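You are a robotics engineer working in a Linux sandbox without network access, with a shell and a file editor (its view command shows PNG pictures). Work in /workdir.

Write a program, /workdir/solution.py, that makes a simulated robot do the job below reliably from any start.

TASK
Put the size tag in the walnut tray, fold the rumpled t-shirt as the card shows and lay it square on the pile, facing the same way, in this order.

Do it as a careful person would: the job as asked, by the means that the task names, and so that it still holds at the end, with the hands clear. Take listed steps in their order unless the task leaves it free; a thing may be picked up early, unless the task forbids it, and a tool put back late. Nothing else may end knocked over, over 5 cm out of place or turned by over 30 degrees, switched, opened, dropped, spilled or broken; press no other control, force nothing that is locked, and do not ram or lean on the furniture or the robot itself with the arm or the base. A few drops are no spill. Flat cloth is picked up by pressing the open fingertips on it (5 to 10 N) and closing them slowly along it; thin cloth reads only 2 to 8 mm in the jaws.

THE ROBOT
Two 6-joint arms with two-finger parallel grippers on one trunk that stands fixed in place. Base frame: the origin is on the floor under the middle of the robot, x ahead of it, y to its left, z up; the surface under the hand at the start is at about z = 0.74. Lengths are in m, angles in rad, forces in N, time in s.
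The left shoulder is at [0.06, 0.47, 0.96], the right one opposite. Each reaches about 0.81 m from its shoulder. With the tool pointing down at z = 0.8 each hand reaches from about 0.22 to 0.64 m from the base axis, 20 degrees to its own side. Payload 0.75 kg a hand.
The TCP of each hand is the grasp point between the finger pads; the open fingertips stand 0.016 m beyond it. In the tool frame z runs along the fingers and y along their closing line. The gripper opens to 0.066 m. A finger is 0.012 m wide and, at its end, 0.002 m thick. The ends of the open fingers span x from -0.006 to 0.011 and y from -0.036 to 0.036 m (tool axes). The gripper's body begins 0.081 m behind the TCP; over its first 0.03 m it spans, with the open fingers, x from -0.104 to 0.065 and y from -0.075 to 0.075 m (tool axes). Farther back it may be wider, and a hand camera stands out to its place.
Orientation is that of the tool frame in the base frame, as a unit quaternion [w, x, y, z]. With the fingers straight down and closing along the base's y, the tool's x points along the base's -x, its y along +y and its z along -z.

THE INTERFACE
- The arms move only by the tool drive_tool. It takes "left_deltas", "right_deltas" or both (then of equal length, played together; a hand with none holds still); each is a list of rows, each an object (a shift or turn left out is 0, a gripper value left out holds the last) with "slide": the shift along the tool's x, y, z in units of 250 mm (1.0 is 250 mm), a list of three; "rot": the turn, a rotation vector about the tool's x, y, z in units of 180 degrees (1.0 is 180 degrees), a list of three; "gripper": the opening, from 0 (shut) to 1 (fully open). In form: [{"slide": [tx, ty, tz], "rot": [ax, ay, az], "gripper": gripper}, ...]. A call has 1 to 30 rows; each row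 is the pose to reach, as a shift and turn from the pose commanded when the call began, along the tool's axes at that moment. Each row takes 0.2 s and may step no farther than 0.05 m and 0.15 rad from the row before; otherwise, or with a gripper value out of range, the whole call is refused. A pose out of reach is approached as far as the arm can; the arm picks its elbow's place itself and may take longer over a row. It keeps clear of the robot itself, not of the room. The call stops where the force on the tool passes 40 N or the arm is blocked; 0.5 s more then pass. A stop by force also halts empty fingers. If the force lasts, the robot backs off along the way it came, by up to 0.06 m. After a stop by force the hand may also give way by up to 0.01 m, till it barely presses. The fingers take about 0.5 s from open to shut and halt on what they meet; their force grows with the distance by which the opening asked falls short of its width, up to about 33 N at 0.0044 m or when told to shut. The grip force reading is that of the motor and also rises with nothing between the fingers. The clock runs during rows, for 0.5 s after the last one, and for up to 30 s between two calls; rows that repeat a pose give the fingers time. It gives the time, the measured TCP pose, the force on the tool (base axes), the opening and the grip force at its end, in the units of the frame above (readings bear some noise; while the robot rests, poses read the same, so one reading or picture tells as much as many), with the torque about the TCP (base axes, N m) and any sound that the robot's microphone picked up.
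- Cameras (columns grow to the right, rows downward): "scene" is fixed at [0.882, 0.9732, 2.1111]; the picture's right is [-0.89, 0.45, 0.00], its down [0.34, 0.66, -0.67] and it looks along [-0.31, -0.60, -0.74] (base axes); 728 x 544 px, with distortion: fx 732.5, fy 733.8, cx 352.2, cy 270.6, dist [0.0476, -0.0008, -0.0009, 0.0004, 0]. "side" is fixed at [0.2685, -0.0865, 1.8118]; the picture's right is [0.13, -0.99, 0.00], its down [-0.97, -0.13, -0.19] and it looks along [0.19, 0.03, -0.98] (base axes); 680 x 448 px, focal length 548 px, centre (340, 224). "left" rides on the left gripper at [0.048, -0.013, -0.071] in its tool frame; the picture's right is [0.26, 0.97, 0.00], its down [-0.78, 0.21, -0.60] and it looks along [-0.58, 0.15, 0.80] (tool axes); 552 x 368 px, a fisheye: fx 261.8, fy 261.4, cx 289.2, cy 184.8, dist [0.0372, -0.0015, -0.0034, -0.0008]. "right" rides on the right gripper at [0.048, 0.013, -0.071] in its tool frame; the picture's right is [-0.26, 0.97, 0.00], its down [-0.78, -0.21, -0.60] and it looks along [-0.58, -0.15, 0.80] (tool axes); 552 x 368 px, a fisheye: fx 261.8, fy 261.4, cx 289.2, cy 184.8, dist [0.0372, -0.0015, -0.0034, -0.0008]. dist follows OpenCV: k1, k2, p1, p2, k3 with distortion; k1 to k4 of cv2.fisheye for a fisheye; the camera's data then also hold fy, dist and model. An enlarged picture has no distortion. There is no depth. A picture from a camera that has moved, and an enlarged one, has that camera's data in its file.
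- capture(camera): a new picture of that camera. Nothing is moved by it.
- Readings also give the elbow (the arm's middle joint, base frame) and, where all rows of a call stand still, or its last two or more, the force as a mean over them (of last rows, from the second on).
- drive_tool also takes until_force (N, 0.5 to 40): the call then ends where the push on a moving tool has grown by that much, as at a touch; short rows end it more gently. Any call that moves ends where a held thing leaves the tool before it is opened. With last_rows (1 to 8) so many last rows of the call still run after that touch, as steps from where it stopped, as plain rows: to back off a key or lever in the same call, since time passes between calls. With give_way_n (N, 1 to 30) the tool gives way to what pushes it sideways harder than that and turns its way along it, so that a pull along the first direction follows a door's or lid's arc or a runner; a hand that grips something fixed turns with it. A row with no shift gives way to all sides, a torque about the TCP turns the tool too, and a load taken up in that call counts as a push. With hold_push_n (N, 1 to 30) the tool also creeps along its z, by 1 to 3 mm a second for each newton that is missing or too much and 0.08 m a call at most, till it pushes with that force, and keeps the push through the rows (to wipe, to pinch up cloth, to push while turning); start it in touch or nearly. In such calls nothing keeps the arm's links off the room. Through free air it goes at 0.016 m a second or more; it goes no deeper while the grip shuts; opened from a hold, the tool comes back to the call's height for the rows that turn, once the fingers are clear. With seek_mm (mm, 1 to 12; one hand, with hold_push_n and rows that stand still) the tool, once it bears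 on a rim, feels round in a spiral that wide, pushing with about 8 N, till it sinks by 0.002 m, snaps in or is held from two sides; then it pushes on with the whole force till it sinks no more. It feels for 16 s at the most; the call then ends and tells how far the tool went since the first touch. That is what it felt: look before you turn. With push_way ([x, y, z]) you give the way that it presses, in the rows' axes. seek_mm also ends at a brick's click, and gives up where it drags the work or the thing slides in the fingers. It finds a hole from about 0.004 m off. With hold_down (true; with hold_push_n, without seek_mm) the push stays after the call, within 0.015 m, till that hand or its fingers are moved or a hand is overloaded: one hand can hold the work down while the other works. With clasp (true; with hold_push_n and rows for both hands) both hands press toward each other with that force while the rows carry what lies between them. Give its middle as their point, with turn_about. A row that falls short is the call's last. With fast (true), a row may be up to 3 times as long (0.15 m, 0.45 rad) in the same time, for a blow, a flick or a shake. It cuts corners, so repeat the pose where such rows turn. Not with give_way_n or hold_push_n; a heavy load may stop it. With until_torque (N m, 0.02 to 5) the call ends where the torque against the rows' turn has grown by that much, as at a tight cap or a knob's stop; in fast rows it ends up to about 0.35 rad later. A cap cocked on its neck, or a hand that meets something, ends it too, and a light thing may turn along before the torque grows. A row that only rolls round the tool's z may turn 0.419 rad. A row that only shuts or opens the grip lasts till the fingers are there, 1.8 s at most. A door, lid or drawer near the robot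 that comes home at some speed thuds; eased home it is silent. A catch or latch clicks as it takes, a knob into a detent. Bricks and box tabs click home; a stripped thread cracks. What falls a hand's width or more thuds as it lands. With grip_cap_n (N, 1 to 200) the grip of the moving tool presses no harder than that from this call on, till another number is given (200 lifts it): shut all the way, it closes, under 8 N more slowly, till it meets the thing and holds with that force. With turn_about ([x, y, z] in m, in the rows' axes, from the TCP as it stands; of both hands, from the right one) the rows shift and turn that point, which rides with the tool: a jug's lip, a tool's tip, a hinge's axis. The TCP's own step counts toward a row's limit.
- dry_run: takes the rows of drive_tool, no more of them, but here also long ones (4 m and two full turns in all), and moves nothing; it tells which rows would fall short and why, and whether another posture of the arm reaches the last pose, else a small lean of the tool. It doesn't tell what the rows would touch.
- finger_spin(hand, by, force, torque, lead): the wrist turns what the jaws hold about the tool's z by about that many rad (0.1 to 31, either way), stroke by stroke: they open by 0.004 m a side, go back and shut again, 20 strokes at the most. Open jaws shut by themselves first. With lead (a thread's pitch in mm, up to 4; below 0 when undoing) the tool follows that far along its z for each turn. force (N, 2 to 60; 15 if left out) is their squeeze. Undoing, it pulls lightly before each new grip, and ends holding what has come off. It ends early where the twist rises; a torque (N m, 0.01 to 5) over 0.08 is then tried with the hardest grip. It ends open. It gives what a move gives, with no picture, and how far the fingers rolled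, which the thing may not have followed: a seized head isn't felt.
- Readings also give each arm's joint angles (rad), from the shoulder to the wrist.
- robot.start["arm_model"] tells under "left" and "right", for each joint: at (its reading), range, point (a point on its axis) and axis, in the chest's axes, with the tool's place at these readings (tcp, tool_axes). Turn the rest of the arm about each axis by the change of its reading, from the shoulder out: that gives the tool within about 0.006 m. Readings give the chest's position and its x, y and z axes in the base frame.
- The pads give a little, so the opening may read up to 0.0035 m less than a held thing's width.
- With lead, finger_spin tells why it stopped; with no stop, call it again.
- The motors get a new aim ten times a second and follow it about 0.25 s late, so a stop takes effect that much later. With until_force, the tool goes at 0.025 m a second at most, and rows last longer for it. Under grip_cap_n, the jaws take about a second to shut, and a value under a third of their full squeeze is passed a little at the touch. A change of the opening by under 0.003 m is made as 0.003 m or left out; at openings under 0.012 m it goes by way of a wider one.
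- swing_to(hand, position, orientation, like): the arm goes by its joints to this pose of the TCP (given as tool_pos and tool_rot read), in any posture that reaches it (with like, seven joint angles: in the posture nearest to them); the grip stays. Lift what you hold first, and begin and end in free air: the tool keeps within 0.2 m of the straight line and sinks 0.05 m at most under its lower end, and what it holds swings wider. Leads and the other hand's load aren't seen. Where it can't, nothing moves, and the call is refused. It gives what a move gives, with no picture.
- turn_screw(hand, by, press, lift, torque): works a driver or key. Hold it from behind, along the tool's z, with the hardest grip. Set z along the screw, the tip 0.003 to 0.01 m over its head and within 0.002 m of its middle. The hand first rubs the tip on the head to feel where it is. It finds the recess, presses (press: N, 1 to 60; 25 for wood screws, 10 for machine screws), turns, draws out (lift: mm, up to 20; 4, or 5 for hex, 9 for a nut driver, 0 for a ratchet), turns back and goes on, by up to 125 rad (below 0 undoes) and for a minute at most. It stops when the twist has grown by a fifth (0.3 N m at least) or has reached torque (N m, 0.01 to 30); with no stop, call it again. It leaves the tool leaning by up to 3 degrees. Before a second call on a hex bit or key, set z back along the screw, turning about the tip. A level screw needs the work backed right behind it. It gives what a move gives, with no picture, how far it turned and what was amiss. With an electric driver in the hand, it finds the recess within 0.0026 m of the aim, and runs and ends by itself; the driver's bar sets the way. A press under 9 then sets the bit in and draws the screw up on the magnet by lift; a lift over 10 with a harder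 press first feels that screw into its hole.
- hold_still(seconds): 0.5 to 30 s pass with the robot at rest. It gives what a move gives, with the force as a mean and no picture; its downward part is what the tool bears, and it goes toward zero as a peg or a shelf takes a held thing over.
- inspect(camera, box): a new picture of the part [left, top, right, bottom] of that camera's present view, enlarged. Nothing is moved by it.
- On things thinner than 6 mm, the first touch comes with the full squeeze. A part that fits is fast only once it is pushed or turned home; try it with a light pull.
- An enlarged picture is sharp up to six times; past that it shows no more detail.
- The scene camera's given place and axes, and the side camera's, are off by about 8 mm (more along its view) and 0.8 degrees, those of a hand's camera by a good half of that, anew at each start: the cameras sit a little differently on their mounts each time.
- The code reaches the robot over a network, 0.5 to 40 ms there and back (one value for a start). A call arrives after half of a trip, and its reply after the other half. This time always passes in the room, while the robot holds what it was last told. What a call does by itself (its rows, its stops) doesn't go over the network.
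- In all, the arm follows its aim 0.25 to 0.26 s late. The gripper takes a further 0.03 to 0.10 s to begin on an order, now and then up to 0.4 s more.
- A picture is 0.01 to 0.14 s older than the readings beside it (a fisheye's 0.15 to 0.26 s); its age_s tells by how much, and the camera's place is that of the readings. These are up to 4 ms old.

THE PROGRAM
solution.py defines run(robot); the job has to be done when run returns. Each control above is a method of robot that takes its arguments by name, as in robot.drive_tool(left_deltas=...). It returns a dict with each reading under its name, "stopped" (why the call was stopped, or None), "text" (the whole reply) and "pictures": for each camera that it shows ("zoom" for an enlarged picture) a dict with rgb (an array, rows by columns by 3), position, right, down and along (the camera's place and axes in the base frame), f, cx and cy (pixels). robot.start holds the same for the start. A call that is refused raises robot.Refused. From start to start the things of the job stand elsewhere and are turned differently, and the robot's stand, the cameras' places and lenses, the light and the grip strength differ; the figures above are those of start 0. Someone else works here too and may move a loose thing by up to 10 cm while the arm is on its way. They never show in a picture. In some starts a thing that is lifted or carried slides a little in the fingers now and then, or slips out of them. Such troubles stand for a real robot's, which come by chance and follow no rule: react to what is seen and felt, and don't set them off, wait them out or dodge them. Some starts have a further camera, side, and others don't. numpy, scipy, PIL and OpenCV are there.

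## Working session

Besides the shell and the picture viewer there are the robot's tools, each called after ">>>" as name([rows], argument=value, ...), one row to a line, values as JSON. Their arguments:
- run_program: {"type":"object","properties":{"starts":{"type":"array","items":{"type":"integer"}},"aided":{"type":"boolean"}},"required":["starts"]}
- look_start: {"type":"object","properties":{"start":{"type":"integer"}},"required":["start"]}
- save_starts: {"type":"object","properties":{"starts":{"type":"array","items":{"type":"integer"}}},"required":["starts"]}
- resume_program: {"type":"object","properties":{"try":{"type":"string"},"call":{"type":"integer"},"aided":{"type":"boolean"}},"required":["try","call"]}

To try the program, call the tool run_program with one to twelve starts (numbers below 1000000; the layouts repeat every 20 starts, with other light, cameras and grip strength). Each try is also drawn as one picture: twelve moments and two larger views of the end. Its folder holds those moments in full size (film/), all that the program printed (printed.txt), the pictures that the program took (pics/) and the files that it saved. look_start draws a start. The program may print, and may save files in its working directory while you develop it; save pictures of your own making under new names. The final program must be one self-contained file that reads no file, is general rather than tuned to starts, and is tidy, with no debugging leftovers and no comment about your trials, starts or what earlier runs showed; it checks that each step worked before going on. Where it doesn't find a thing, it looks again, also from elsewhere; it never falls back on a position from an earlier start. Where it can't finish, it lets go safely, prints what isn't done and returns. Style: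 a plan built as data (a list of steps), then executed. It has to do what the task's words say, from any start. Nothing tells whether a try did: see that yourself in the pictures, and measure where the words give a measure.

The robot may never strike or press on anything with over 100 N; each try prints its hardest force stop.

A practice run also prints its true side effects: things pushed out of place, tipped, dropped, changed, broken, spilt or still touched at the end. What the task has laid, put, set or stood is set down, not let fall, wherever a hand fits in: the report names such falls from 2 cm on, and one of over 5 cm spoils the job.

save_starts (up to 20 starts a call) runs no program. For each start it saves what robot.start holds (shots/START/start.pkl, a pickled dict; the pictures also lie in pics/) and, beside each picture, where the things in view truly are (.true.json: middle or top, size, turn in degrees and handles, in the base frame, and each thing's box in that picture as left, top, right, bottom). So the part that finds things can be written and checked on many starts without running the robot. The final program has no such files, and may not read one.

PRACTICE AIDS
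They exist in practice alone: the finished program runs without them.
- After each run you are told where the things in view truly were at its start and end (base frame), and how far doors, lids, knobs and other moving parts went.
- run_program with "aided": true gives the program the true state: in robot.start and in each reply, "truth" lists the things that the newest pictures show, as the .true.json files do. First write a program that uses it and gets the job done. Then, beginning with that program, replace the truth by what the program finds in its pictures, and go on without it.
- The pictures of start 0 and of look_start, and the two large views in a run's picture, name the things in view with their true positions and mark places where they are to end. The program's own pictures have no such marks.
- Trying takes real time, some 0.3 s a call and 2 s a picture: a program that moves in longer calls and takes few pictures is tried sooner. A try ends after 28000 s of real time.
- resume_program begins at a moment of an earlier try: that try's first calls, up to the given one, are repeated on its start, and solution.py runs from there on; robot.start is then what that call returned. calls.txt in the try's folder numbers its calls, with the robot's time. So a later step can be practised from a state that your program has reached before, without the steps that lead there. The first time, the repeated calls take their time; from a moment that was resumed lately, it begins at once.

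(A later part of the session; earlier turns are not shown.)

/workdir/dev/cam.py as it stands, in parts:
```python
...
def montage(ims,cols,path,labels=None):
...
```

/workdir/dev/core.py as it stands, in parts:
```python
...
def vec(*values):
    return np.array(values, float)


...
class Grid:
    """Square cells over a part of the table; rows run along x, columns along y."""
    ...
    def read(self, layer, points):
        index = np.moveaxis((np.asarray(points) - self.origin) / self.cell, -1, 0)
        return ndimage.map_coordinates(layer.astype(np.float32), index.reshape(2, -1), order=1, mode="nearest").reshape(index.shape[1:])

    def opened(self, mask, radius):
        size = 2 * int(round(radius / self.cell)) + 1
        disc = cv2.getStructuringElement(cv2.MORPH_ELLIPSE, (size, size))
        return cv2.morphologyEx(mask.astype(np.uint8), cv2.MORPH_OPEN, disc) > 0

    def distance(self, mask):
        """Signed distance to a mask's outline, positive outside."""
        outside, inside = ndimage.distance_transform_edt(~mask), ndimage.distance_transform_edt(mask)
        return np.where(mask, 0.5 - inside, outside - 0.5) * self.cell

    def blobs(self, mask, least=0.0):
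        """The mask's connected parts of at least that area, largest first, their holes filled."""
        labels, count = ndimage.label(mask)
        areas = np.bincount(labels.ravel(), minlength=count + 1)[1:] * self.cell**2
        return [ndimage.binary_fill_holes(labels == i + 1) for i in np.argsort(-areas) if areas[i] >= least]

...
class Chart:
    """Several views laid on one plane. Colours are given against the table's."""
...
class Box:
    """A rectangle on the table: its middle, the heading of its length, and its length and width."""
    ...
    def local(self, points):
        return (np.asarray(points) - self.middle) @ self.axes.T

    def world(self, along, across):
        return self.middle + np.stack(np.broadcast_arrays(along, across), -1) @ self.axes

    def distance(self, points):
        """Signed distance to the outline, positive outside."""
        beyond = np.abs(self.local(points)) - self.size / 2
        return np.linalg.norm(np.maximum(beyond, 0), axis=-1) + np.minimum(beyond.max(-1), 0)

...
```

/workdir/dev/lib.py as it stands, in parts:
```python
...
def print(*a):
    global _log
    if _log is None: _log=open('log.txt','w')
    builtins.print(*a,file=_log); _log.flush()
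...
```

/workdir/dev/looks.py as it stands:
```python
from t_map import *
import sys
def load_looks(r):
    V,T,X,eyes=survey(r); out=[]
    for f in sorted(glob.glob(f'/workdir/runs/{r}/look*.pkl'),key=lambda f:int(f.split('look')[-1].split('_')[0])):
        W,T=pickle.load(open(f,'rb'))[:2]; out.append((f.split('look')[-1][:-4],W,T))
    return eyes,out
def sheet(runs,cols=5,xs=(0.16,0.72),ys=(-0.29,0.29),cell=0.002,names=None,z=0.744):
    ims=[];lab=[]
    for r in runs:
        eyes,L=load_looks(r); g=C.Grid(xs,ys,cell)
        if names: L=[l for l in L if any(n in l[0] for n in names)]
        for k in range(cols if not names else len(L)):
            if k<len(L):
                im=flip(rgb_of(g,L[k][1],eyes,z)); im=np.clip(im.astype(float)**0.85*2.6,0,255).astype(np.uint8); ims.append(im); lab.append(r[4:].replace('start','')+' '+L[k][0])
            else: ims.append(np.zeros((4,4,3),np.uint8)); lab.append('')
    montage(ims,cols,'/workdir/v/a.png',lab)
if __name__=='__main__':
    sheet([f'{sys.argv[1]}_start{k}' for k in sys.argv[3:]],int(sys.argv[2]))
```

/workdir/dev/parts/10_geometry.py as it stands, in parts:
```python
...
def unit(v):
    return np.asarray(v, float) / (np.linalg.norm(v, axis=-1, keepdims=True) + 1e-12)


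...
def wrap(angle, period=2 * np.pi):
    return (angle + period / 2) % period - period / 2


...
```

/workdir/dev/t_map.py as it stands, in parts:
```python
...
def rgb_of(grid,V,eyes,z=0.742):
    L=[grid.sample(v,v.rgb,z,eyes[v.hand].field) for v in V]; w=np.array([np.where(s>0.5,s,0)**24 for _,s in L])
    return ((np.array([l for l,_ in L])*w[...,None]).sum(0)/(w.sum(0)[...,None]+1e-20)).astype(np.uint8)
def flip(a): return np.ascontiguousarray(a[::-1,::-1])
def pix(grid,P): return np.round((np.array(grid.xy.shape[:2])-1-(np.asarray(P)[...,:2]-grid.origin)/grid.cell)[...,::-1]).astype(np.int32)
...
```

View /workdir/v/a.png

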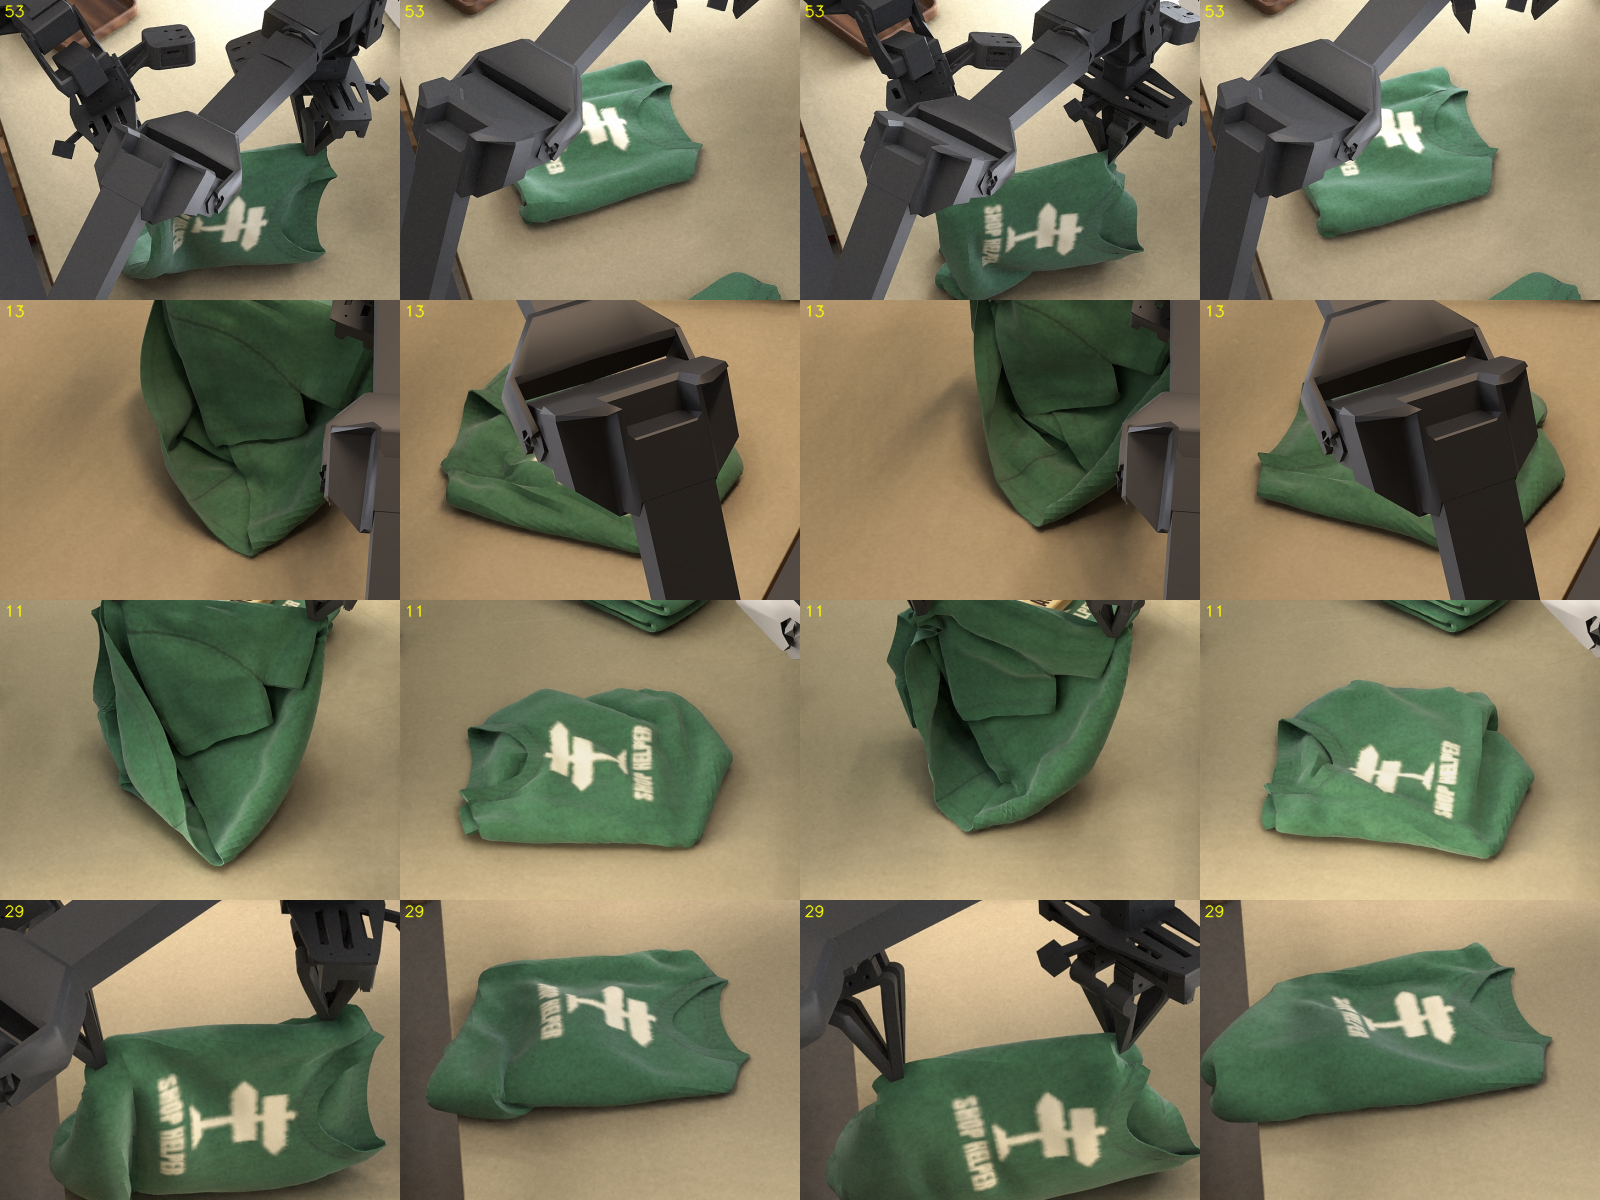

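```bash
cd /workdir/dev; cat parts/20_views.py parts/30_map.py parts/35_find.py
```

```text
# ---------------------------------------------------------------- pictures


class View:
    """A picture from a hand's fisheye camera, with the arm's posture at that moment."""

    def __init__(self, hand, arm, picture, pos, rot):
        self.hand, self.arm, self.rgb = hand, arm, picture["rgb"]
        self.focal = vec(picture["f"], picture.get("fy", picture["f"]))
        self.centre = vec(picture["cx"], picture["cy"])
        self.lens = np.r_[np.asarray(picture["dist"], float)[3::-1], 1.0]
        self.joints = arm.inverse(pos, rot)
        self.mount_place = rot.T @ (np.asarray(picture["position"]) - pos)
        self.mount_axes = unit(np.array([picture["right"], picture["down"], picture["along"]])) @ rot

    def rays(self, pixels):
        """Directions in the camera's own axes."""
        spread = (np.reshape(pixels, (-1, 2)) - self.centre) / self.focal
        angle = bent = np.linalg.norm(spread, axis=1)
        for _ in range(8):
            angle = bent / np.polyval(self.lens, angle**2)
        return np.c_[unit(spread) * np.sin(angle)[:, None], np.cos(angle)]

    def pixels(self, points):
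        place, axes = self.arm.camera(self)
        local = (points - place) @ axes.T
        angle = np.minimum(np.arctan2(np.linalg.norm(local[..., :2], axis=-1), local[..., 2]), 1.5)
        return unit(local[..., :2]) * (angle * np.polyval(self.lens, angle**2))[..., None] * self.focal + self.centre


def clear_field(views):
    """The part of a hand camera's picture that is free: bounded by the edges that stay put as the hand moves."""
    slopes = []
    for view in views:
        light = np.log(cv2.GaussianBlur(view.rgb.astype(np.float32), (0, 0), 1.2) + 8)
        slopes.append(np.sqrt(sum((slope**2).sum(2) for slope in np.gradient(light, axis=(0, 1)))))
    labels, _ = ndimage.label(np.percentile(slopes, 30, axis=0) > 0.035)
    outlines = (labels > 0) & (np.bincount(labels.ravel())[labels] > 250)
    room = ndimage.distance_transform_edt(~outlines)
    labels, _ = ndimage.label(room > 14)
    widest = labels == np.argmax(np.bincount(labels.ravel())[1:]) + 1
    return ndimage.distance_transform_edt(~widest) < 11


def matched_rays(views, fields):
    """Pairs of sight lines to the same spot: the two views' numbers and the two rays."""
    sift, found = cv2.SIFT_create(1200, contrastThreshold=0.015), []
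    for view in views:
        grey = (255 * (cv2.cvtColor(view.rgb, cv2.COLOR_RGB2GRAY) / 255.0) ** 0.6).astype(np.uint8)
        spots, looks = sift.detectAndCompute(grey, fields[view.hand].astype(np.uint8))
        found.append((view.rays([s.pt for s in spots]), unit(np.sqrt(looks))) if len(spots) > 2 else None)
    pairs = []
    for a, b in combinations([i for i, f in enumerate(found) if f], 2):
        if np.linalg.norm(views[a].arm.camera(views[a])[0] - views[b].arm.camera(views[b])[0]) < 0.04:
            continue
        gaps = np.sqrt(np.maximum(2 - 2 * found[a][1] @ found[b][1].T, 0))
        best, two = gaps.argmin(1), np.partition(gaps, 1, axis=1)
        good = (two[:, 0] < 0.78 * two[:, 1]) & (gaps.argmin(0)[best] == np.arange(len(best)))
        pairs.append(np.c_[np.tile([a, b], (good.sum(), 1)), found[a][0][good], found[b][0][best[good]]])
    pairs = np.vstack(pairs)
    return pairs[:, 0].astype(int), pairs[:, 1].astype(int), pairs[:, 2:5], pairs[:, 5:]


def calibrate(views, fields):
    """Sets the arms' errors so that matched sight lines meet; gives the spots where they do."""
    a, b, ray_a, ray_b = matched_rays(views, fields)
    spread = np.repeat([0.02, 0.008, 0.008, 0.05, 0.02, 0.04, 0.008, 0.0035], [1, 1, 1, 1, 1, 1, 3, 3])
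    arm = Arm("left")
    usual = arm.inverse(*frame_of(pose_at((0.45, 0.2), TABLE, -0.6)))  # here the readings' height can be trusted

    def lines(x):
        errors = dict(zip(HANDS, x.reshape(2, 12) * spread))
        places, axes = map(np.array, zip(*(v.arm.camera(v, errors[v.hand]) for v in views)))
        return places[a], np.einsum("ni,nij->nj", ray_a, axes[a]), places[b], np.einsum("ni,nij->nj", ray_b, axes[b])

    def miss(x):
        from_a, along_a, from_b, along_b = lines(x)
        base = unit(from_b - from_a)
        across_a, across_b = np.cross(base, along_a), np.cross(base, along_b)
        return (across_a * along_b).sum(1) / np.sqrt((across_a**2 + across_b**2).sum(1) + 1e-4)

    def residuals(x, scale):
        m = miss(x) / scale
        heights = [arm.forward(usual + e[:6])[0][2] - TABLE for e in x.reshape(2, 12) * spread]
        return np.r_[0.5 * np.sign(m) * np.sqrt(np.log1p(m * m)), x, np.divide(heights, 0.0003)]

    x = np.zeros(24)
    for gate, scale in ((0.12, 0.02), (0.04, 0.006), (0.012, 0.002)):
        keep = np.abs(miss(x)) < gate
        a, b, ray_a, ray_b = a[keep], b[keep], ray_a[keep], ray_b[keep]
        x = least_squares(residuals, x, args=(scale,), max_nfev=15, ftol=1e-4).x
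    for view in views:
        view.arm.errors = x.reshape(2, 12)[HANDS.index(view.hand)] * spread
    from_a, along_a, from_b, along_b = lines(x)
    normal = np.cross(along_a, along_b)
    depth = (np.cross(from_b - from_a, along_b) * normal).sum(1) / ((normal**2).sum(1) + 1e-9)
    good = (np.abs(miss(x)) < 0.003) & (np.linalg.norm(normal, axis=1) > 0.2) & (depth > 0.05)
    return (from_a + depth[:, None] * along_a)[good]


# ---------------------------------------------------------------- the table from above


class Eye:
    """What is known of one hand camera: its free field, and the table's colour in its pictures."""

    def __init__(self, views):
        self.field = clear_field(views)
        patch = Grid((0.32, 0.6), (-0.6, 0.6), 0.01)
        samples = []
        for view in views:
            colour, seen = patch.sample(view, self.tints(view), TABLE, self.field)
            colour = colour[seen > 0.6]
            samples.append(colour[colour[:, 2] > np.percentile(colour[:, 2], 40)] if len(colour) else colour)
        self.table = np.median(np.vstack(samples), axis=0)

    @staticmethod
    def tints(view):
        """Per pixel, as logarithms: green over red, blue over green, and brightness."""
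        red, green, blue = np.moveaxis(np.log(cv2.GaussianBlur(view.rgb.astype(np.float32), (0, 0), 0.7) + 8), 2, 0)
        return np.dstack([green - red, blue - green, (red + green + blue) / 3])


class Grid:
    """Square cells over a part of the table; rows run along x, columns along y."""

    def __init__(self, xs, ys, cell=0.002):
        self.cell, self.origin = cell, vec(xs[0], ys[0])
        self.xy = np.dstack(np.meshgrid(np.arange(*xs, cell), np.arange(*ys, cell), indexing="ij"))

    @classmethod
    def around(cls, xy, radius, cell=0.002):
        return cls((xy[0] - radius, xy[0] + radius), (xy[1] - radius, xy[1] + radius), cell)

    def sample(self, view, image, z, field):
        """An image laid on the plane at height z, and how steeply each cell is seen (0: not at all)."""
        points = np.dstack([self.xy, np.full(self.xy.shape[:2], z)])
        u, v = np.moveaxis(view.pixels(points).astype(np.float32), 2, 0)
        inside = cv2.remap(field.astype(np.float32), u, v, cv2.INTER_LINEAR) > 0.99
        return cv2.remap(image, u, v, cv2.INTER_LINEAR), inside * unit(view.arm.camera(view)[0] - points)[..., 2]

    def read(self, layer, points):
        index = np.moveaxis((np.asarray(points) - self.origin) / self.cell, -1, 0)
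        return ndimage.map_coordinates(layer.astype(np.float32), index.reshape(2, -1), order=1, mode="nearest").reshape(index.shape[1:])

    def opened(self, mask, radius):
        size = 2 * int(round(radius / self.cell)) + 1
        disc = cv2.getStructuringElement(cv2.MORPH_ELLIPSE, (size, size))
        return cv2.morphologyEx(mask.astype(np.uint8), cv2.MORPH_OPEN, disc) > 0

    def distance(self, mask):
        """Signed distance to a mask's outline, positive outside."""
        outside, inside = ndimage.distance_transform_edt(~mask), ndimage.distance_transform_edt(mask)
        return np.where(mask, 0.5 - inside, outside - 0.5) * self.cell

    def blobs(self, mask, least=0.0):
        """The mask's connected parts of at least that area, largest first, their holes filled."""
        labels, count = ndimage.label(mask)
        areas = np.bincount(labels.ravel(), minlength=count + 1)[1:] * self.cell**2
        return [ndimage.binary_fill_holes(labels == i + 1) for i in np.argsort(-areas) if areas[i] >= least]

    def outline(self, mask):
        contours, _ = cv2.findContours(mask.astype(np.uint8), cv2.RETR_EXTERNAL, cv2.CHAIN_APPROX_NONE)
        return max(contours, key=len)[:, 0, ::-1] * self.cell + self.origin

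    def area(self, mask):
        return mask.sum() * self.cell**2


class Chart:
    """Several views laid on one plane. Colours are given against the table's."""

    def __init__(self, grid, views, eyes, z):
        self.grid, layers, steep = grid, [], []
        for view in views:
            eye = eyes[view.hand]
            layer, seen = grid.sample(view, eye.tints(view), z, eye.field)
            layers.append(layer - eye.table)
            steep.append(np.where(seen > 0.5, seen, 0))
        layers, steep = np.array(layers), np.array(steep)
        weights = steep**12
        self.seen = steep.max(0) > 0
        self.green, self.blue, self.light = np.moveaxis((layers * weights[..., None]).sum(0) / (weights.sum(0)[..., None] + 1e-12), 2, 0)
        self.least_green = np.where(steep > 0, layers[..., 0], np.inf).min(0)
        self.cloth = self.seen & (self.green > 0.24)
        self.footprint = self.seen & (self.least_green > 0.18)


# ---------------------------------------------------------------- finding things


class Box:
    """A rectangle on the table: its middle, the heading of its length, and its length and width."""

    def __init__(self, middle, angle, size):
        self.middle, self.angle, self.size = np.asarray(middle, float), float(angle), np.asarray(size, float)

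    @classmethod
    def about(cls, points):
        middle, size, degrees = cv2.minAreaRect(np.float32(points))
        angle = np.radians(degrees) + (np.pi / 2 if size[0] < size[1] else 0)
        return cls(middle, wrap(angle, np.pi), sorted(size, reverse=True))

    @property
    def axes(self):
        return np.array([way(self.angle), way(self.angle + np.pi / 2)])

    def local(self, points):
        return (np.asarray(points) - self.middle) @ self.axes.T

    def world(self, along, across):
        return self.middle + np.stack(np.broadcast_arrays(along, across), -1) @ self.axes

    def distance(self, points):
        """Signed distance to the outline, positive outside."""
        beyond = np.abs(self.local(points)) - self.size / 2
        return np.linalg.norm(np.maximum(beyond, 0), axis=-1) + np.minimum(beyond.max(-1), 0)

    def fitted(self, outline, give=0.003):
        """This box drawn onto an outline, heedless of rounded corners and bits that stick out."""
        start = np.r_[self.middle, self.angle, self.size]
        x = least_squares(lambda x: Box(x[:2], x[2], x[3:]).distance(outline), start, loss="cauchy", f_scale=give).x
        return Box(x[:2], x[2], x[3:])


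def commonest(values, width):
    values = np.asarray(values)
    near = np.abs(values[:, None] - values) < width
    return float(np.median(values[near[near.sum(1).argmax()]]))


def find_tray(chart):
    """The dark reddish square."""
    grid = chart.grid
    wood = chart.seen & (chart.green < -0.09) & (chart.light < -0.35)
    for blob in grid.blobs(grid.opened(ndimage.binary_fill_holes(wood), 0.012), 0.006):
        box = Box.about(grid.outline(blob))
        if 0.1 < box.size[1] and box.size[0] < 0.17 and grid.area(blob) > 0.75 * box.size.prod():
            return box.fitted(grid.outline(blob))
    return None


def find_pile(chart):
    """The green rectangle with a light print on it, its heading towards the collar."""
    grid = chart.grid
    found = []
    for blob in grid.blobs(grid.opened(chart.cloth, 0.002), 0.02):
        outline = grid.outline(blob)
        box = Box.about(outline).fitted(outline)
        found.append((grid.area(blob & ~chart.cloth) - 0.1 * np.abs(box.distance(outline)).mean(), box, outline))
    if not found:
        return None
    _, box, outline = max(found, key=lambda f: f[0])
    along, across = box.local(outline).T
    ends = [(along * end > 0.35 * box.size[0]) & (np.abs(across) < 0.42 * box.size[1]) for end in (1, -1)]
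    waviness = [np.std(along[end] - np.polyval(np.polyfit(across[end], along[end], 1), across[end])) for end in ends]
    return box if waviness[0] >= waviness[1] else Box(box.middle, wrap(box.angle + np.pi), box.size)


def find_tag(chart, within):
    """The light wooden oblong with dark lettering, somewhere in a mask."""
    grid = chart.grid
    wood = np.clip((-chart.blue - chart.green) / 0.08, -1, 1) * (chart.green < 0.1) - (chart.green >= 0.1)
    score = np.where(chart.seen, wood, 0).astype(np.float32)
    reach = int(0.07 / grid.cell)
    offsets = np.dstack(np.mgrid[-reach : reach + 1, -reach : reach + 1]) * grid.cell
    best = (-np.inf, None)
    for angle in np.arange(0, np.pi, np.pi / 60):
        distance = Box((0, 0), angle, TAG_SIZE[:2]).distance(offsets)
        inside, ring = distance < 0, (distance > 0.002) & (distance < 0.012)
        match = cv2.filter2D(score, -1, np.float32(inside / inside.sum() - ring / ring.sum()), borderType=cv2.BORDER_REPLICATE)
        match = np.where(within, match, -np.inf)
        index = np.unravel_index(match.argmax(), match.shape)
        if match[index] > best[0]:
            best = (match[index], Box(grid.xy[index], wrap(angle, np.pi), TAG_SIZE[:2]))
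    return best


def find_tips(grid, mask, arm=0.035):
    """The sharp corners of a mask's outline: place, the heading into the cloth, and their angle."""
    outline = ndimage.gaussian_filter1d(grid.outline(mask), 1.0, axis=0, mode="wrap")
    steps = int(arm / grid.cell / 1.1)
    before, after = unit(np.roll(outline, steps, 0) - outline), unit(np.roll(outline, -steps, 0) - outline)
    inward = unit(before + after)
    angle = np.arccos(np.clip((before * after).sum(1), -1, 1))
    angle[grid.read(mask, outline + 0.01 * inward) < 0.5] = np.pi
    sharpest = (angle == ndimage.minimum_filter1d(angle, 2 * steps + 1, mode="wrap")) & (angle < 2.2)
    return [(outline[i], heading(inward[i]), angle[i]) for i in np.nonzero(sharpest)[0]]


def straight_edge(points):
    """The line x = slope * y + offset that most of the points lie on, and those points."""
    x, y = np.transpose(points)
    slopes = np.arange(-0.6, 0.61, 0.02)
    offsets = [commonest(x - slope * y, 0.006) for slope in slopes]
    near = np.abs(x - np.outer(slopes, y) - np.c_[offsets]) < 0.007
    on = near[near.sum(1).argmax()]
    return np.polyfit(y[on], x[on], 1), points[on]


def find_brink(chart):
    """What lies short of the table's near edge."""
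    grid = chart.grid
    top = grid.opened(chart.seen & ((chart.blue < 0.09) | chart.cloth), 0.012)
    columns = np.nonzero((np.abs(grid.xy[0, :, 1]) < 0.45) & top.any(0))[0]
    (slope, offset), _ = straight_edge(grid.xy[top.argmax(0)[columns], columns])
    angle = -np.arctan(slope)
    return Box(vec(offset, 0) - way(angle), angle, (2, 4))


def find_card(chart):
    """The foot of the white card that stands at the back, its heading away from the robot, or None."""
    grid = chart.grid
    paper = chart.seen & (chart.blue > 0.09) & (chart.green < 0.2) & (chart.light > -0.7) & (grid.xy[..., 0] > 0.5)
    for blob in grid.blobs(grid.opened(ndimage.binary_closing(paper, iterations=3), 0.01), 0.008):
        columns = np.nonzero(blob.any(0) & (np.abs(grid.xy[0, :, 1]) < 0.5))[0]
        if len(columns) * grid.cell > 0.2:
            (slope, offset), foot = straight_edge(grid.xy[blob.argmax(0)[columns], columns])
            angle, y = -np.arctan(slope), (foot[:, 1].min() + foot[:, 1].max()) / 2
            return Box(vec(slope * y + offset, y) + 0.1 * way(angle), angle, (0.2, np.ptp(foot[:, 1]) / np.cos(angle) + 0.01))
    return None
```

```bash
cd /workdir/dev; cat > t_print.py <<'E'
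from looks import *
ims=[];lab=[]
for r,n in (('021_start13','flat'),('021_start11','flat'),('021_start31','flat'),('021_start53','side'),('021_start53','z1'),('021_start27','pass1')):
    eyes,L=load_looks(r); name,W,T=[l for l in L if n in l[0]][0]; nk=np.array(T['shirt']['neck'][:2]); c=nk+(np.array([0,0.1]) if n in('flat','side') else np.array([-0.1,0]) if n=='z1' else np.array([0.1,0]))
    g=C.Grid((c[0]-0.135,c[0]+0.135),(c[1]-0.135,c[1]+0.135),0.0005); im=flip(rgb_of(g,W,eyes,0.744 if n in('flat','pass1') else 0.752)); im=np.clip(im.astype(float)**0.85*2.6,0,255).astype(np.uint8)
    cv2.circle(im,tuple(int(v) for v in pix(g,nk)),4,(255,0,0),-1); ims.append(im); lab.append(r+n); print(r,n,T['shirt']['neck'])
montage(ims,3,'/workdir/v/a.png',lab)
E
python3 t_print.py
```

```text
021_start13 flat [0.386, -0.18, 0.742]
021_start11 flat [0.39, -0.185, 0.742]
021_start31 flat [0.371, -0.184, 0.742]
021_start53 side [0.339, 0.031, 0.744]
021_start53 z1 [0.5, 0.002, 0.743]
021_start27 pass1 [0.29, 0.021, 0.747]
```

View /workdir/v/a.png

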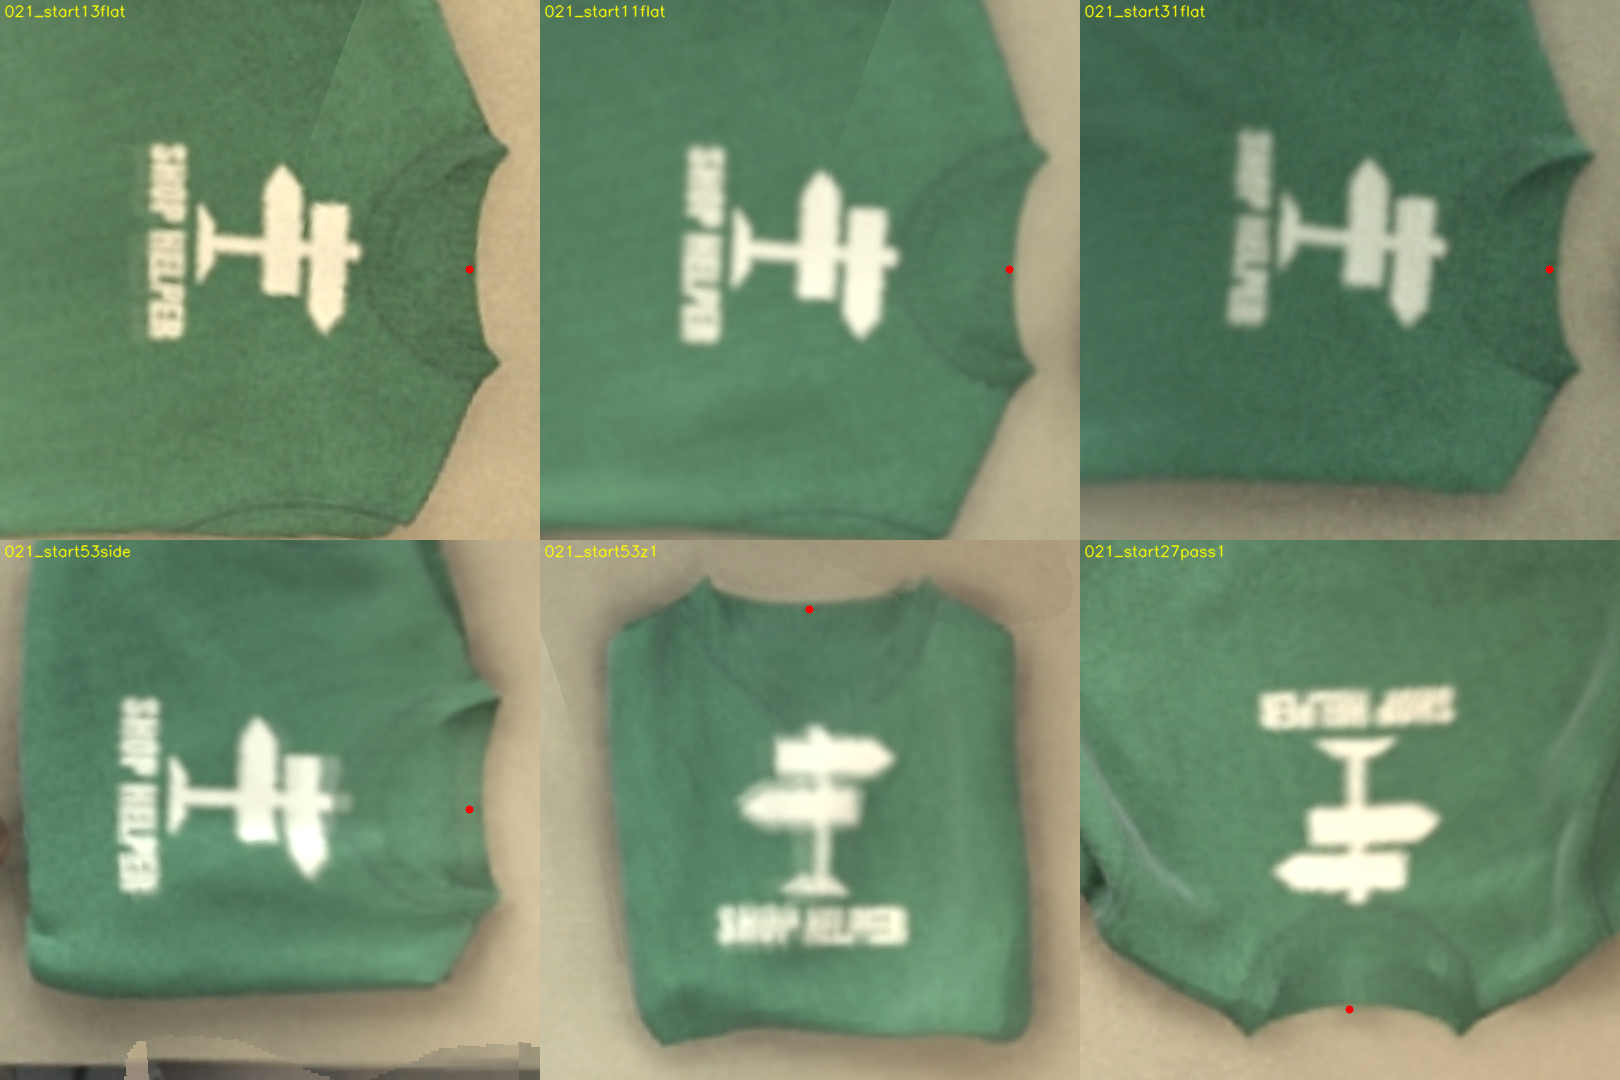

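```bash
cd /workdir/runs; for r in 014 015 017 018 019 020; do for d in ${r}_start*; do echo -n "$d: "; ls $d | grep '^look' | sort -V | sed 's/look//;s/.pkl//' | tr '\n' ' '; echo; done; done | cut -c1-150
```

```text
014_start20: 
015_start11: 1_pass1 2_spread 3_left 4_right 5_hem 
015_start13: 1_pass1 2_spread 3_left 4_right 5_hem 
015_start26: 1_pass1 2_spread 3_left 4_right 5_hem 
015_start28: 1_pass1 2_spread 3_left 4_right 5_hem 
015_start31: 1_pass1 2_spread 3_left 
015_start33: 1_pass1 2_spread 3_left 4_right 5_hem 
015_start46: 1_pass1 2_spread 3_left 4_right 5_hem 
015_start48: 1_pass1 2_spread 
015_start51: 1_pass1 2_spread 3_left 4_right 5_hem 
015_start53: 1_pass1 2_spread 3_left 4_right 5_hem 
015_start6: 1_pass1 2_spread 3_left 
015_start8: 1_pass1 
017_start11: 
017_start13: 1_pass1 2_shoulders 3_hempass 4_strip 
017_start16: 
017_start2: 
017_start28: 1_pass1 2_shoulders 
017_start29: 
017_start31: 
017_start33: 1_pass1 2_shoulders 3_strip 4_hem 5_turn1 6_turn2 
017_start48: 
017_start53: 1_pass1 2_sidepass 3_hempass 
017_start8: 1_pass1 2_shoulders 3_hempass 4_strip 5_hem 6_turn1 
017_start9: 1_pass1 
018_start11: 1_pass1 2_spread 3_fold1 4_strip 5_packet 6_again 
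018_start13: 1_pass1 2_spread 3_fold1 4_strip 5_packet 6_again 
018_start18: 1_pass1 2_spread 3_fold1 4_strip 5_packet 6_again 
018_start19: 1_pass1 2_spread 3_fold1 4_strip 5_packet 6_again 
018_start28: 1_pass1 2_spread 3_fold1 4_strip 5_packet 6_again 
018_start33: 1_pass1 2_spread 3_fold1 4_strip 5_packet 6_again 
018_start38: 1_pass1 2_shoulders 
018_start53: 1_pass1 2_spread 3_fold1 4_strip 5_packet 6_again 
018_start7: 1_pass1 2_spread 3_fold1 4_strip 5_packet 6_again 
018_start73: 1_pass1 2_shoulders 3_left 4_strip 
018_start8: 1_pass1 2_spread 3_fold1 4_strip 5_packet 6_again 
018_start9: 1_pass1 2_spread 3_fold1 4_strip 5_packet 6_again 
019_start11: 1_pass1 2_fold1 3_strip 4_tuck 
019_start13: 1_pass1 2_fold1 3_strip 4_tuck 
019_start19: 1_pass1 2_fold1 3_strip 4_tuck 
019_start2: 1_pass1 2_fold1 3_strip 4_tuck 5_packet 6_carried 
019_start27: 1_pass1 2_fold1 3_strip 4_tuck 
019_start28: 1_pass1 2_fold1 3_strip 4_tuck 
019_start29: 1_pass1 2_fold1 3_fold1b 4_fold1c 5_strip 6_tuck 7_carried 
019_start31: 1_pass1 2_fold1 3_strip 4_tuck 5_carried 
019_start51: 1_pass1 2_fold1 3_fold1b 4_fold1c 5_strip 6_tuck 
019_start7: 1_pass1 2_fold1 3_fold1b 4_fold1c 5_strip 6_tuck 
019_start8: 1_pass1 2_fold1 3_fold1b 4_fold1c 5_strip 6_tuck 
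019_start9: 1_pass1 2_fold1 3_strip 4_tuck 
020_start11: 1_pass1 2_turned 3_fold1 4_strip 5_tuck 6_packet 7_carried 
020_start13: 1_pass1 2_turned 3_fold1 4_strip 5_tuck 6_packet 7_carried 
020_start27: 1_pass1 2_turned 3_fold1 4_strip 5_tuck 6_packet 
020_start28: 1_pass1 2_turned 3_fold1 4_strip 5_mid 6_wing2 7_carried 
020_start29: 1_pass1 2_turned 3_fold1 4_strip 5_tuck 
020_start31: 1_pass1 2_turned 3_fold1 4_strip 5_tuck 6_packet 7_carried 
020_start33: 1_pass1 2_turned 3_fold1 4_strip 5_tuck 6_packet 7_carried 
020_start48: 1_pass1 2_turned 3_fold1 4_strip 5_tuck 6_packet 7_carried 
020_start53: 1_pass1 2_turned 3_fold1 4_strip 5_mid 
020_start7: 1_pass1 
020_start8: 1_pass1 2_turned 3_fold1 4_strip 5_tuck 6_packet 7_carried 
020_start9: 1_pass1 2_turned 3_fold1 4_strip 5_tuck 
```

```bash
cd /workdir/dev; python3 -c "
from looks import *
sheet([f'020_start{k}' for k in (11,13,27,28,29,31,33,48,53,8,9)],9,xs=(0.2,0.72),ys=(-0.27,0.27),cell=0.003,names=['pass1','turned','fold1'])"; cp ../v/a.png ../v/b.png;  python3 -c "
from looks import *
sheet(['017_start13','017_start28','017_start33','017_start8','018_start38','018_start73','017_start53']+[f'019_start{k}' for k in (11,13,19,2,27,28,29,31,51,7,8,9)],9,xs=(0.2,0.72),ys=(-0.27,0.27),cell=0.003,names=['pass1','shoulders','hempass'])"
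```

```text
(no output)
```

View /workdir/v/b.png

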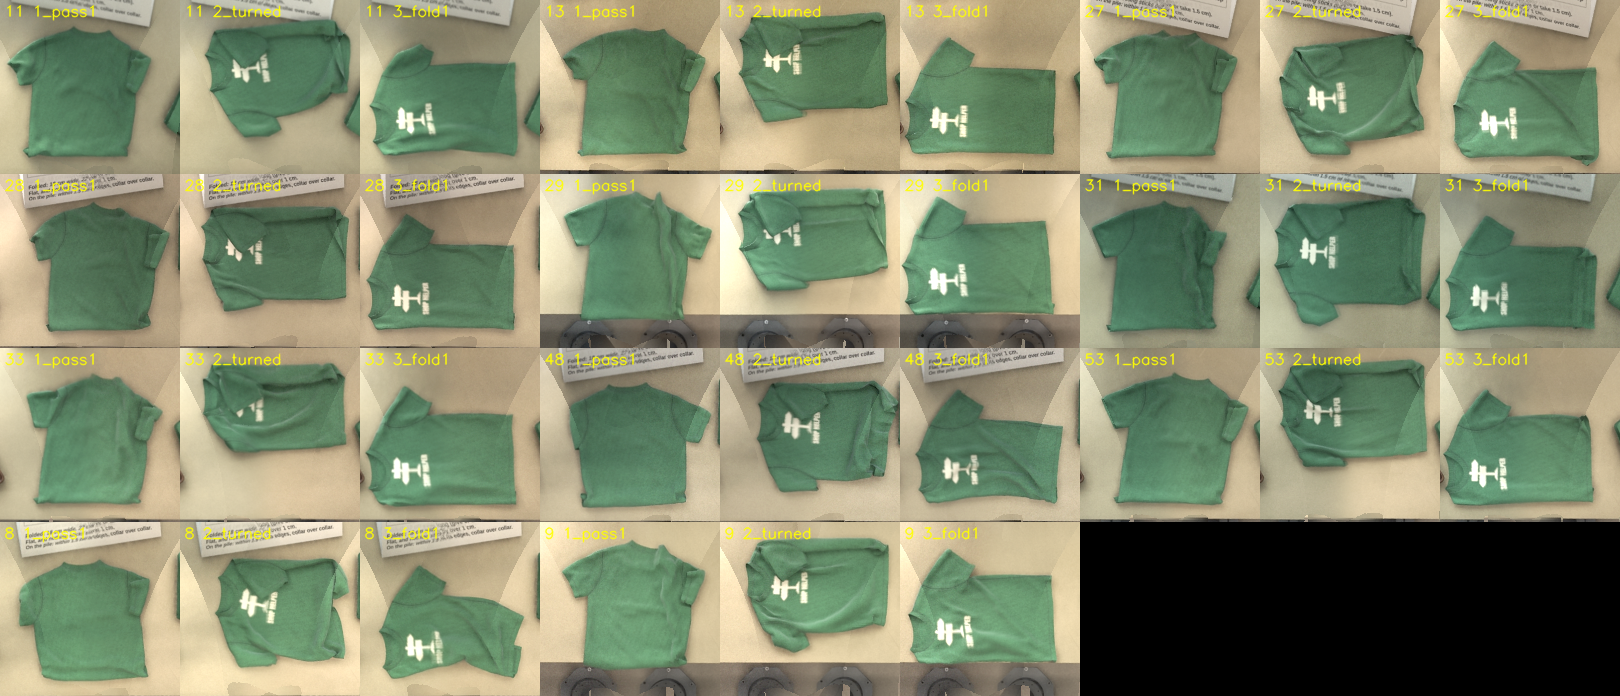

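View /workdir/v/a.png

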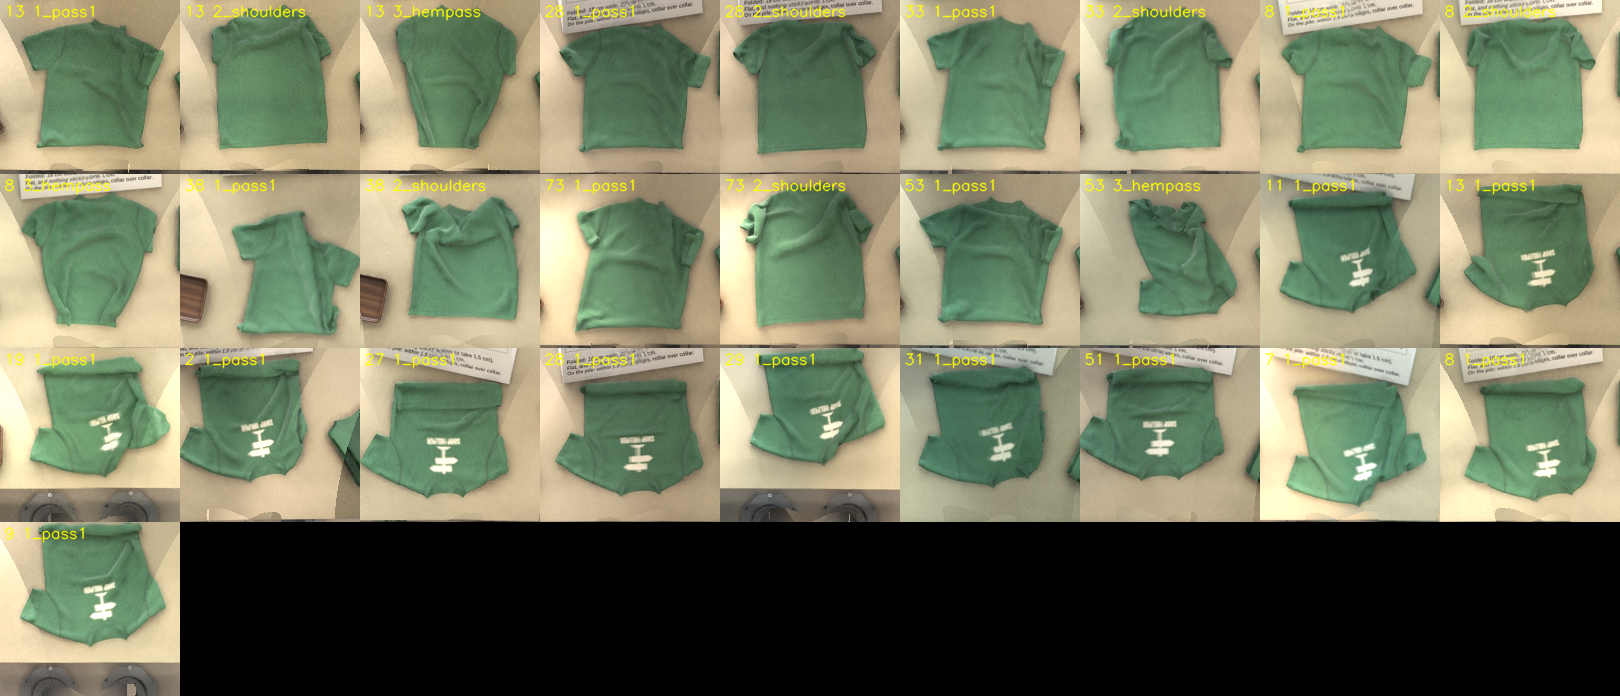

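```bash
cd /workdir/dev; cat build.py; cat > parts/36_shirt.py <<'E'
# ---------------------------------------------------------------- the shirt

# The shirt's own frame: its origin is the back of the neck, "along" runs from the hem up, "across" to the left of that.
HEM, HALF_WIDTH, COLLAR_TIP = -0.415, 0.155, (0.0135, 0.054)
PRINT_MIDDLE = vec(-0.11, 0)
PRINT = [  # the signpost and its caption: along from and to, across from and to, how white
    (-0.165, -0.1455, -0.049, 0.049, 0.75),
    (-0.14, -0.132, -0.017, 0.017, 1),
    (-0.132, -0.0565, -0.004, 0.004, 1),
    (-0.1065, -0.0875, -0.0235, 0.036, 1),
    (-0.084, -0.063, -0.037, 0.0235, 1),
]


def print_model(points):
    """How white the print is at these points of the shirt's own frame."""
    along, across = np.moveaxis(points, -1, 0)
    depths = [np.minimum(np.minimum(along - a, b - along), np.minimum(across - c, d - across)) for a, b, c, d, _ in PRINT]
    return np.max([white[4] * np.clip(0.5 + depth / 0.005, 0, 1) for depth, white in zip(depths, PRINT)], axis=0)


def find_print(chart, mask):
    """The shirt's own frame as its print tells it, how well the print matches, and how much it is distorted."""
    grid = chart.grid
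    green = np.median(chart.green[mask])
    ink = np.float32(np.clip((0.85 * green - chart.green) / (0.6 * green), 0, 1) * (grid.distance(mask) < -0.006))
    ink = cv2.GaussianBlur(ink, (0, 0), 0.001 / grid.cell)
    middle = np.unravel_index(cv2.blur(ink, (int(0.12 / grid.cell),) * 2).argmax(), ink.shape)
    reach = int(0.08 / grid.cell)
    crop = tuple(slice(max(i - 2 * reach, 0), i + 2 * reach) for i in middle)
    offsets = np.dstack(np.mgrid[-reach : reach + 1, -reach : reach + 1]) * grid.cell
    best = (-np.inf, None, None)
    for angle in np.arange(0, 2 * np.pi, np.pi / 30):
        model = print_model(Box((0, 0), angle, (0, 0)).local(offsets) + PRINT_MIDDLE)
        match = cv2.filter2D(ink[crop], -1, np.float32(model - 0.3), borderType=cv2.BORDER_CONSTANT)
        if match.max() > best[0]:
            best = (match.max(), grid.xy[crop][np.unravel_index(match.argmax(), match.shape)], angle)
    points = Grid((-0.064, 0.062), (-0.058, 0.059)).xy.reshape(-1, 2)
    model = print_model(points + PRINT_MIDDLE)
    upright = Box(best[1], best[2], (0, 0)).axes

    def seen(x):
        return grid.read(ink, best[1] + 0.05 * x[:2] + points @ (np.eye(2) + x[2:].reshape(2, 2)) @ upright)

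    def misfit(x):
        return np.r_[seen(x + 0.5) - model, 10 * x[2:]]

    x = least_squares(lambda x: np.r_[seen(x - 1) - model, 6 * (x[2:] - 1)], np.ones(6), diff_step=0.01, max_nfev=20).x - 1
    (a, b), (c, d) = np.eye(2) + x[2:].reshape(2, 2)
    frame = Box(best[1] + 0.05 * x[:2], wrap(best[2] + np.arctan2(b - c, a + d)), (0, 0))
    match = float(unit(seen(x) - seen(x).mean()) @ unit(model - model.mean()))
    return Box(frame.world(*-PRINT_MIDDLE), frame.angle, (0, 0)), match, float(max(abs(a - 1), abs(d - 1), abs(b + c)))
E
python3 - <<'E'
import re
s=open('parts/36_shirt.py').read()
s=s.replace('''    def misfit(x):
        return np.r_[seen(x + 0.5) - model, 10 * x[2:]]

''','')
open('parts/36_shirt.py','w').write(s)
E
python3 build.py; cat > t_print.py <<'E'
from looks import *
ims=[];lab=[]
for r in sys.argv[2:]:
    eyes,L=load_looks(r)
    for name,W,T in L:
        if not any(n in name for n in sys.argv[1].split(',')): continue
        g=C.Grid((0.14,0.82),(-0.4,0.4)); z=0.752 if 'z' in name else 0.744; t0=time.time(); ch=C.Chart(g,W,eyes,z); m=[b for b in g.blobs(g.opened(ch.cloth,0.002)) if abs(g.xy[b].mean(0)[1])<0.2][0]; t1=time.time()
        F,match,dist=C.find_print(ch,m); print(r,name,'match %.2f dist %.2f'%(match,dist),'neck',F.local(T['shirt']['neck'][:2]).round(4),np.degrees(F.angle).round(1),round(t1-t0,2),round(time.time()-t1,2))
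E
python3 t_print.py pass1,flat,half,side,z 021_start{13,53,11,31,29,28,9} 020_start13 | cut -c1-120
```

```text
import glob
src=''.join(open(f).read() for f in sorted(glob.glob('/workdir/dev/parts/*.py')))
open('/workdir/dev/core.py','w').write(src.rstrip('\n')+'\n')
021_start13 1_pass1 match 0.95 dist 0.07 neck [ 0.01 -0.01] -169.8 0.19 0.66
021_start13 2_flat match 0.95 dist 0.04 neck [-0.   -0.01] -92.3 0.17 0.67
021_start13 3_half match 0.94 dist 0.03 neck [ 0.01 -0.01] -96.2 0.17 0.67
021_start13 4_side match 0.94 dist 0.04 neck [ 0.01 -0.01] -91.6 0.25 0.65
021_start13 5_z1 match 0.93 dist 0.07 neck [ 0.01 -0.01] 7.1 0.17 0.64
021_start13 6_z2 match 0.93 dist 0.06 neck [ 0.01 -0.01] 1.0 0.17 0.65
021_start53 1_pass1 match 0.91 dist 0.08 neck [-0.01 -0.01] -163.2 0.16 0.64
021_start53 2_flat match 0.95 dist 0.05 neck [ 0. -0.] -89.0 0.16 0.65
021_start53 3_half match 0.95 dist 0.03 neck [ 0.01 -0.  ] -93.0 0.17 0.63
021_start53 4_side match 0.94 dist 0.03 neck [ 0.01 -0.  ] -90.9 0.16 0.65
021_start53 5_z1 match 0.94 dist 0.03 neck [0. 0.] -0.3 0.16 0.62
021_start53 6_z2 match 0.93 dist 0.02 neck [0.   0.01] -2.4 0.17 0.66
021_start11 1_pass1 match 0.94 dist 0.07 neck [-0.  0.] -165.1 0.16 0.63
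021_start11 2_flat match 0.94 dist 0.07 neck [-0. -0.] -92.9 0.16 0.66
021_start11 3_half match 0.94 dist 0.06 neck [ 0. -0.] -93.1 0.16 0.64
021_start11 4_side match 0.93 dist 0.04 neck [ 0.   -0.01] -89.6 0.17 0.67
021_start11 5_z1 match 0.90 dist 0.07 neck [0.01 0.  ] 5.0 0.18 0.65
021_start11 6_z2 match 0.94 dist 0.06 neck [ 0.01 -0.01] -2.0 0.17 0.66
021_start31 1_pass1 match 0.93 dist 0.09 neck [ 0.   -0.01] -167.5 0.17 0.67
021_start31 2_flat match 0.94 dist 0.05 neck [-0.   -0.01] -94.3 0.16 0.67
021_start31 3_half match 0.93 dist 0.04 neck [-0.   -0.01] -97.5 0.16 0.68
021_start31 4_side match 0.94 dist 0.04 neck [ 0. -0.] -88.2 0.16 0.63
021_start31 5_z1 match 0.78 dist 0.25 neck [ 0.02 -0.  ] -5.3 0.16 0.67
021_start31 6_z2 match 0.86 dist 0.19 neck [ 0.04 -0.01] -6.6 0.16 0.66
021_start29 1_pass1 match 0.95 dist 0.04 neck [-0.  0.] -170.5 0.16 0.64
021_start29 2_flat match 0.91 dist 0.06 neck [ 0. -0.] -98.5 0.21 0.64
021_start29 3_half match 0.94 dist 0.07 neck [0.01 0.  ] -94.8 0.17 0.65
021_start29 4_z1 match 0.84 dist 0.06 neck [0. 0.] -5.0 0.19 0.67
021_start29 5_z2 match 0.88 dist 0.09 neck [ 0. -0.] 3.4 0.16 0.64
021_start28 1_pass1 match 0.94 dist 0.08 neck [ 0. -0.] 179.1 0.19 0.64
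021_start28 2_flat match 0.94 dist 0.04 neck [-0.    0.01] -90.7 0.17 0.65
021_start28 3_half match 0.95 dist 0.02 neck [-0.    0.01] -92.8 0.18 0.68
021_start28 4_z1 match 0.47 dist 0.75 neck [-0.03  0.05] -11.2 0.19 0.67
021_start28 5_z2 match 0.34 dist 0.93 neck [-0.12 -0.01] -143.8 0.19 0.68
021_start9 1_pass1 match 0.95 dist 0.04 neck [-0.  0.] -179.1 0.17 0.63
021_start9 2_flat match 0.90 dist 0.05 neck [-0.  0.] -102.9 0.17 0.68
021_start9 3_half match 0.73 dist 0.06 neck [-0.  0.] -112.2 0.16 0.66
021_start9 4_side match 0.70 dist 0.22 neck [-0.02  0.02] -122.5 0.16 0.69
020_start13 1_pass1 match 0.19 dist 0.09 neck [-0.25 -0.16] 65.9 0.15 0.65
```

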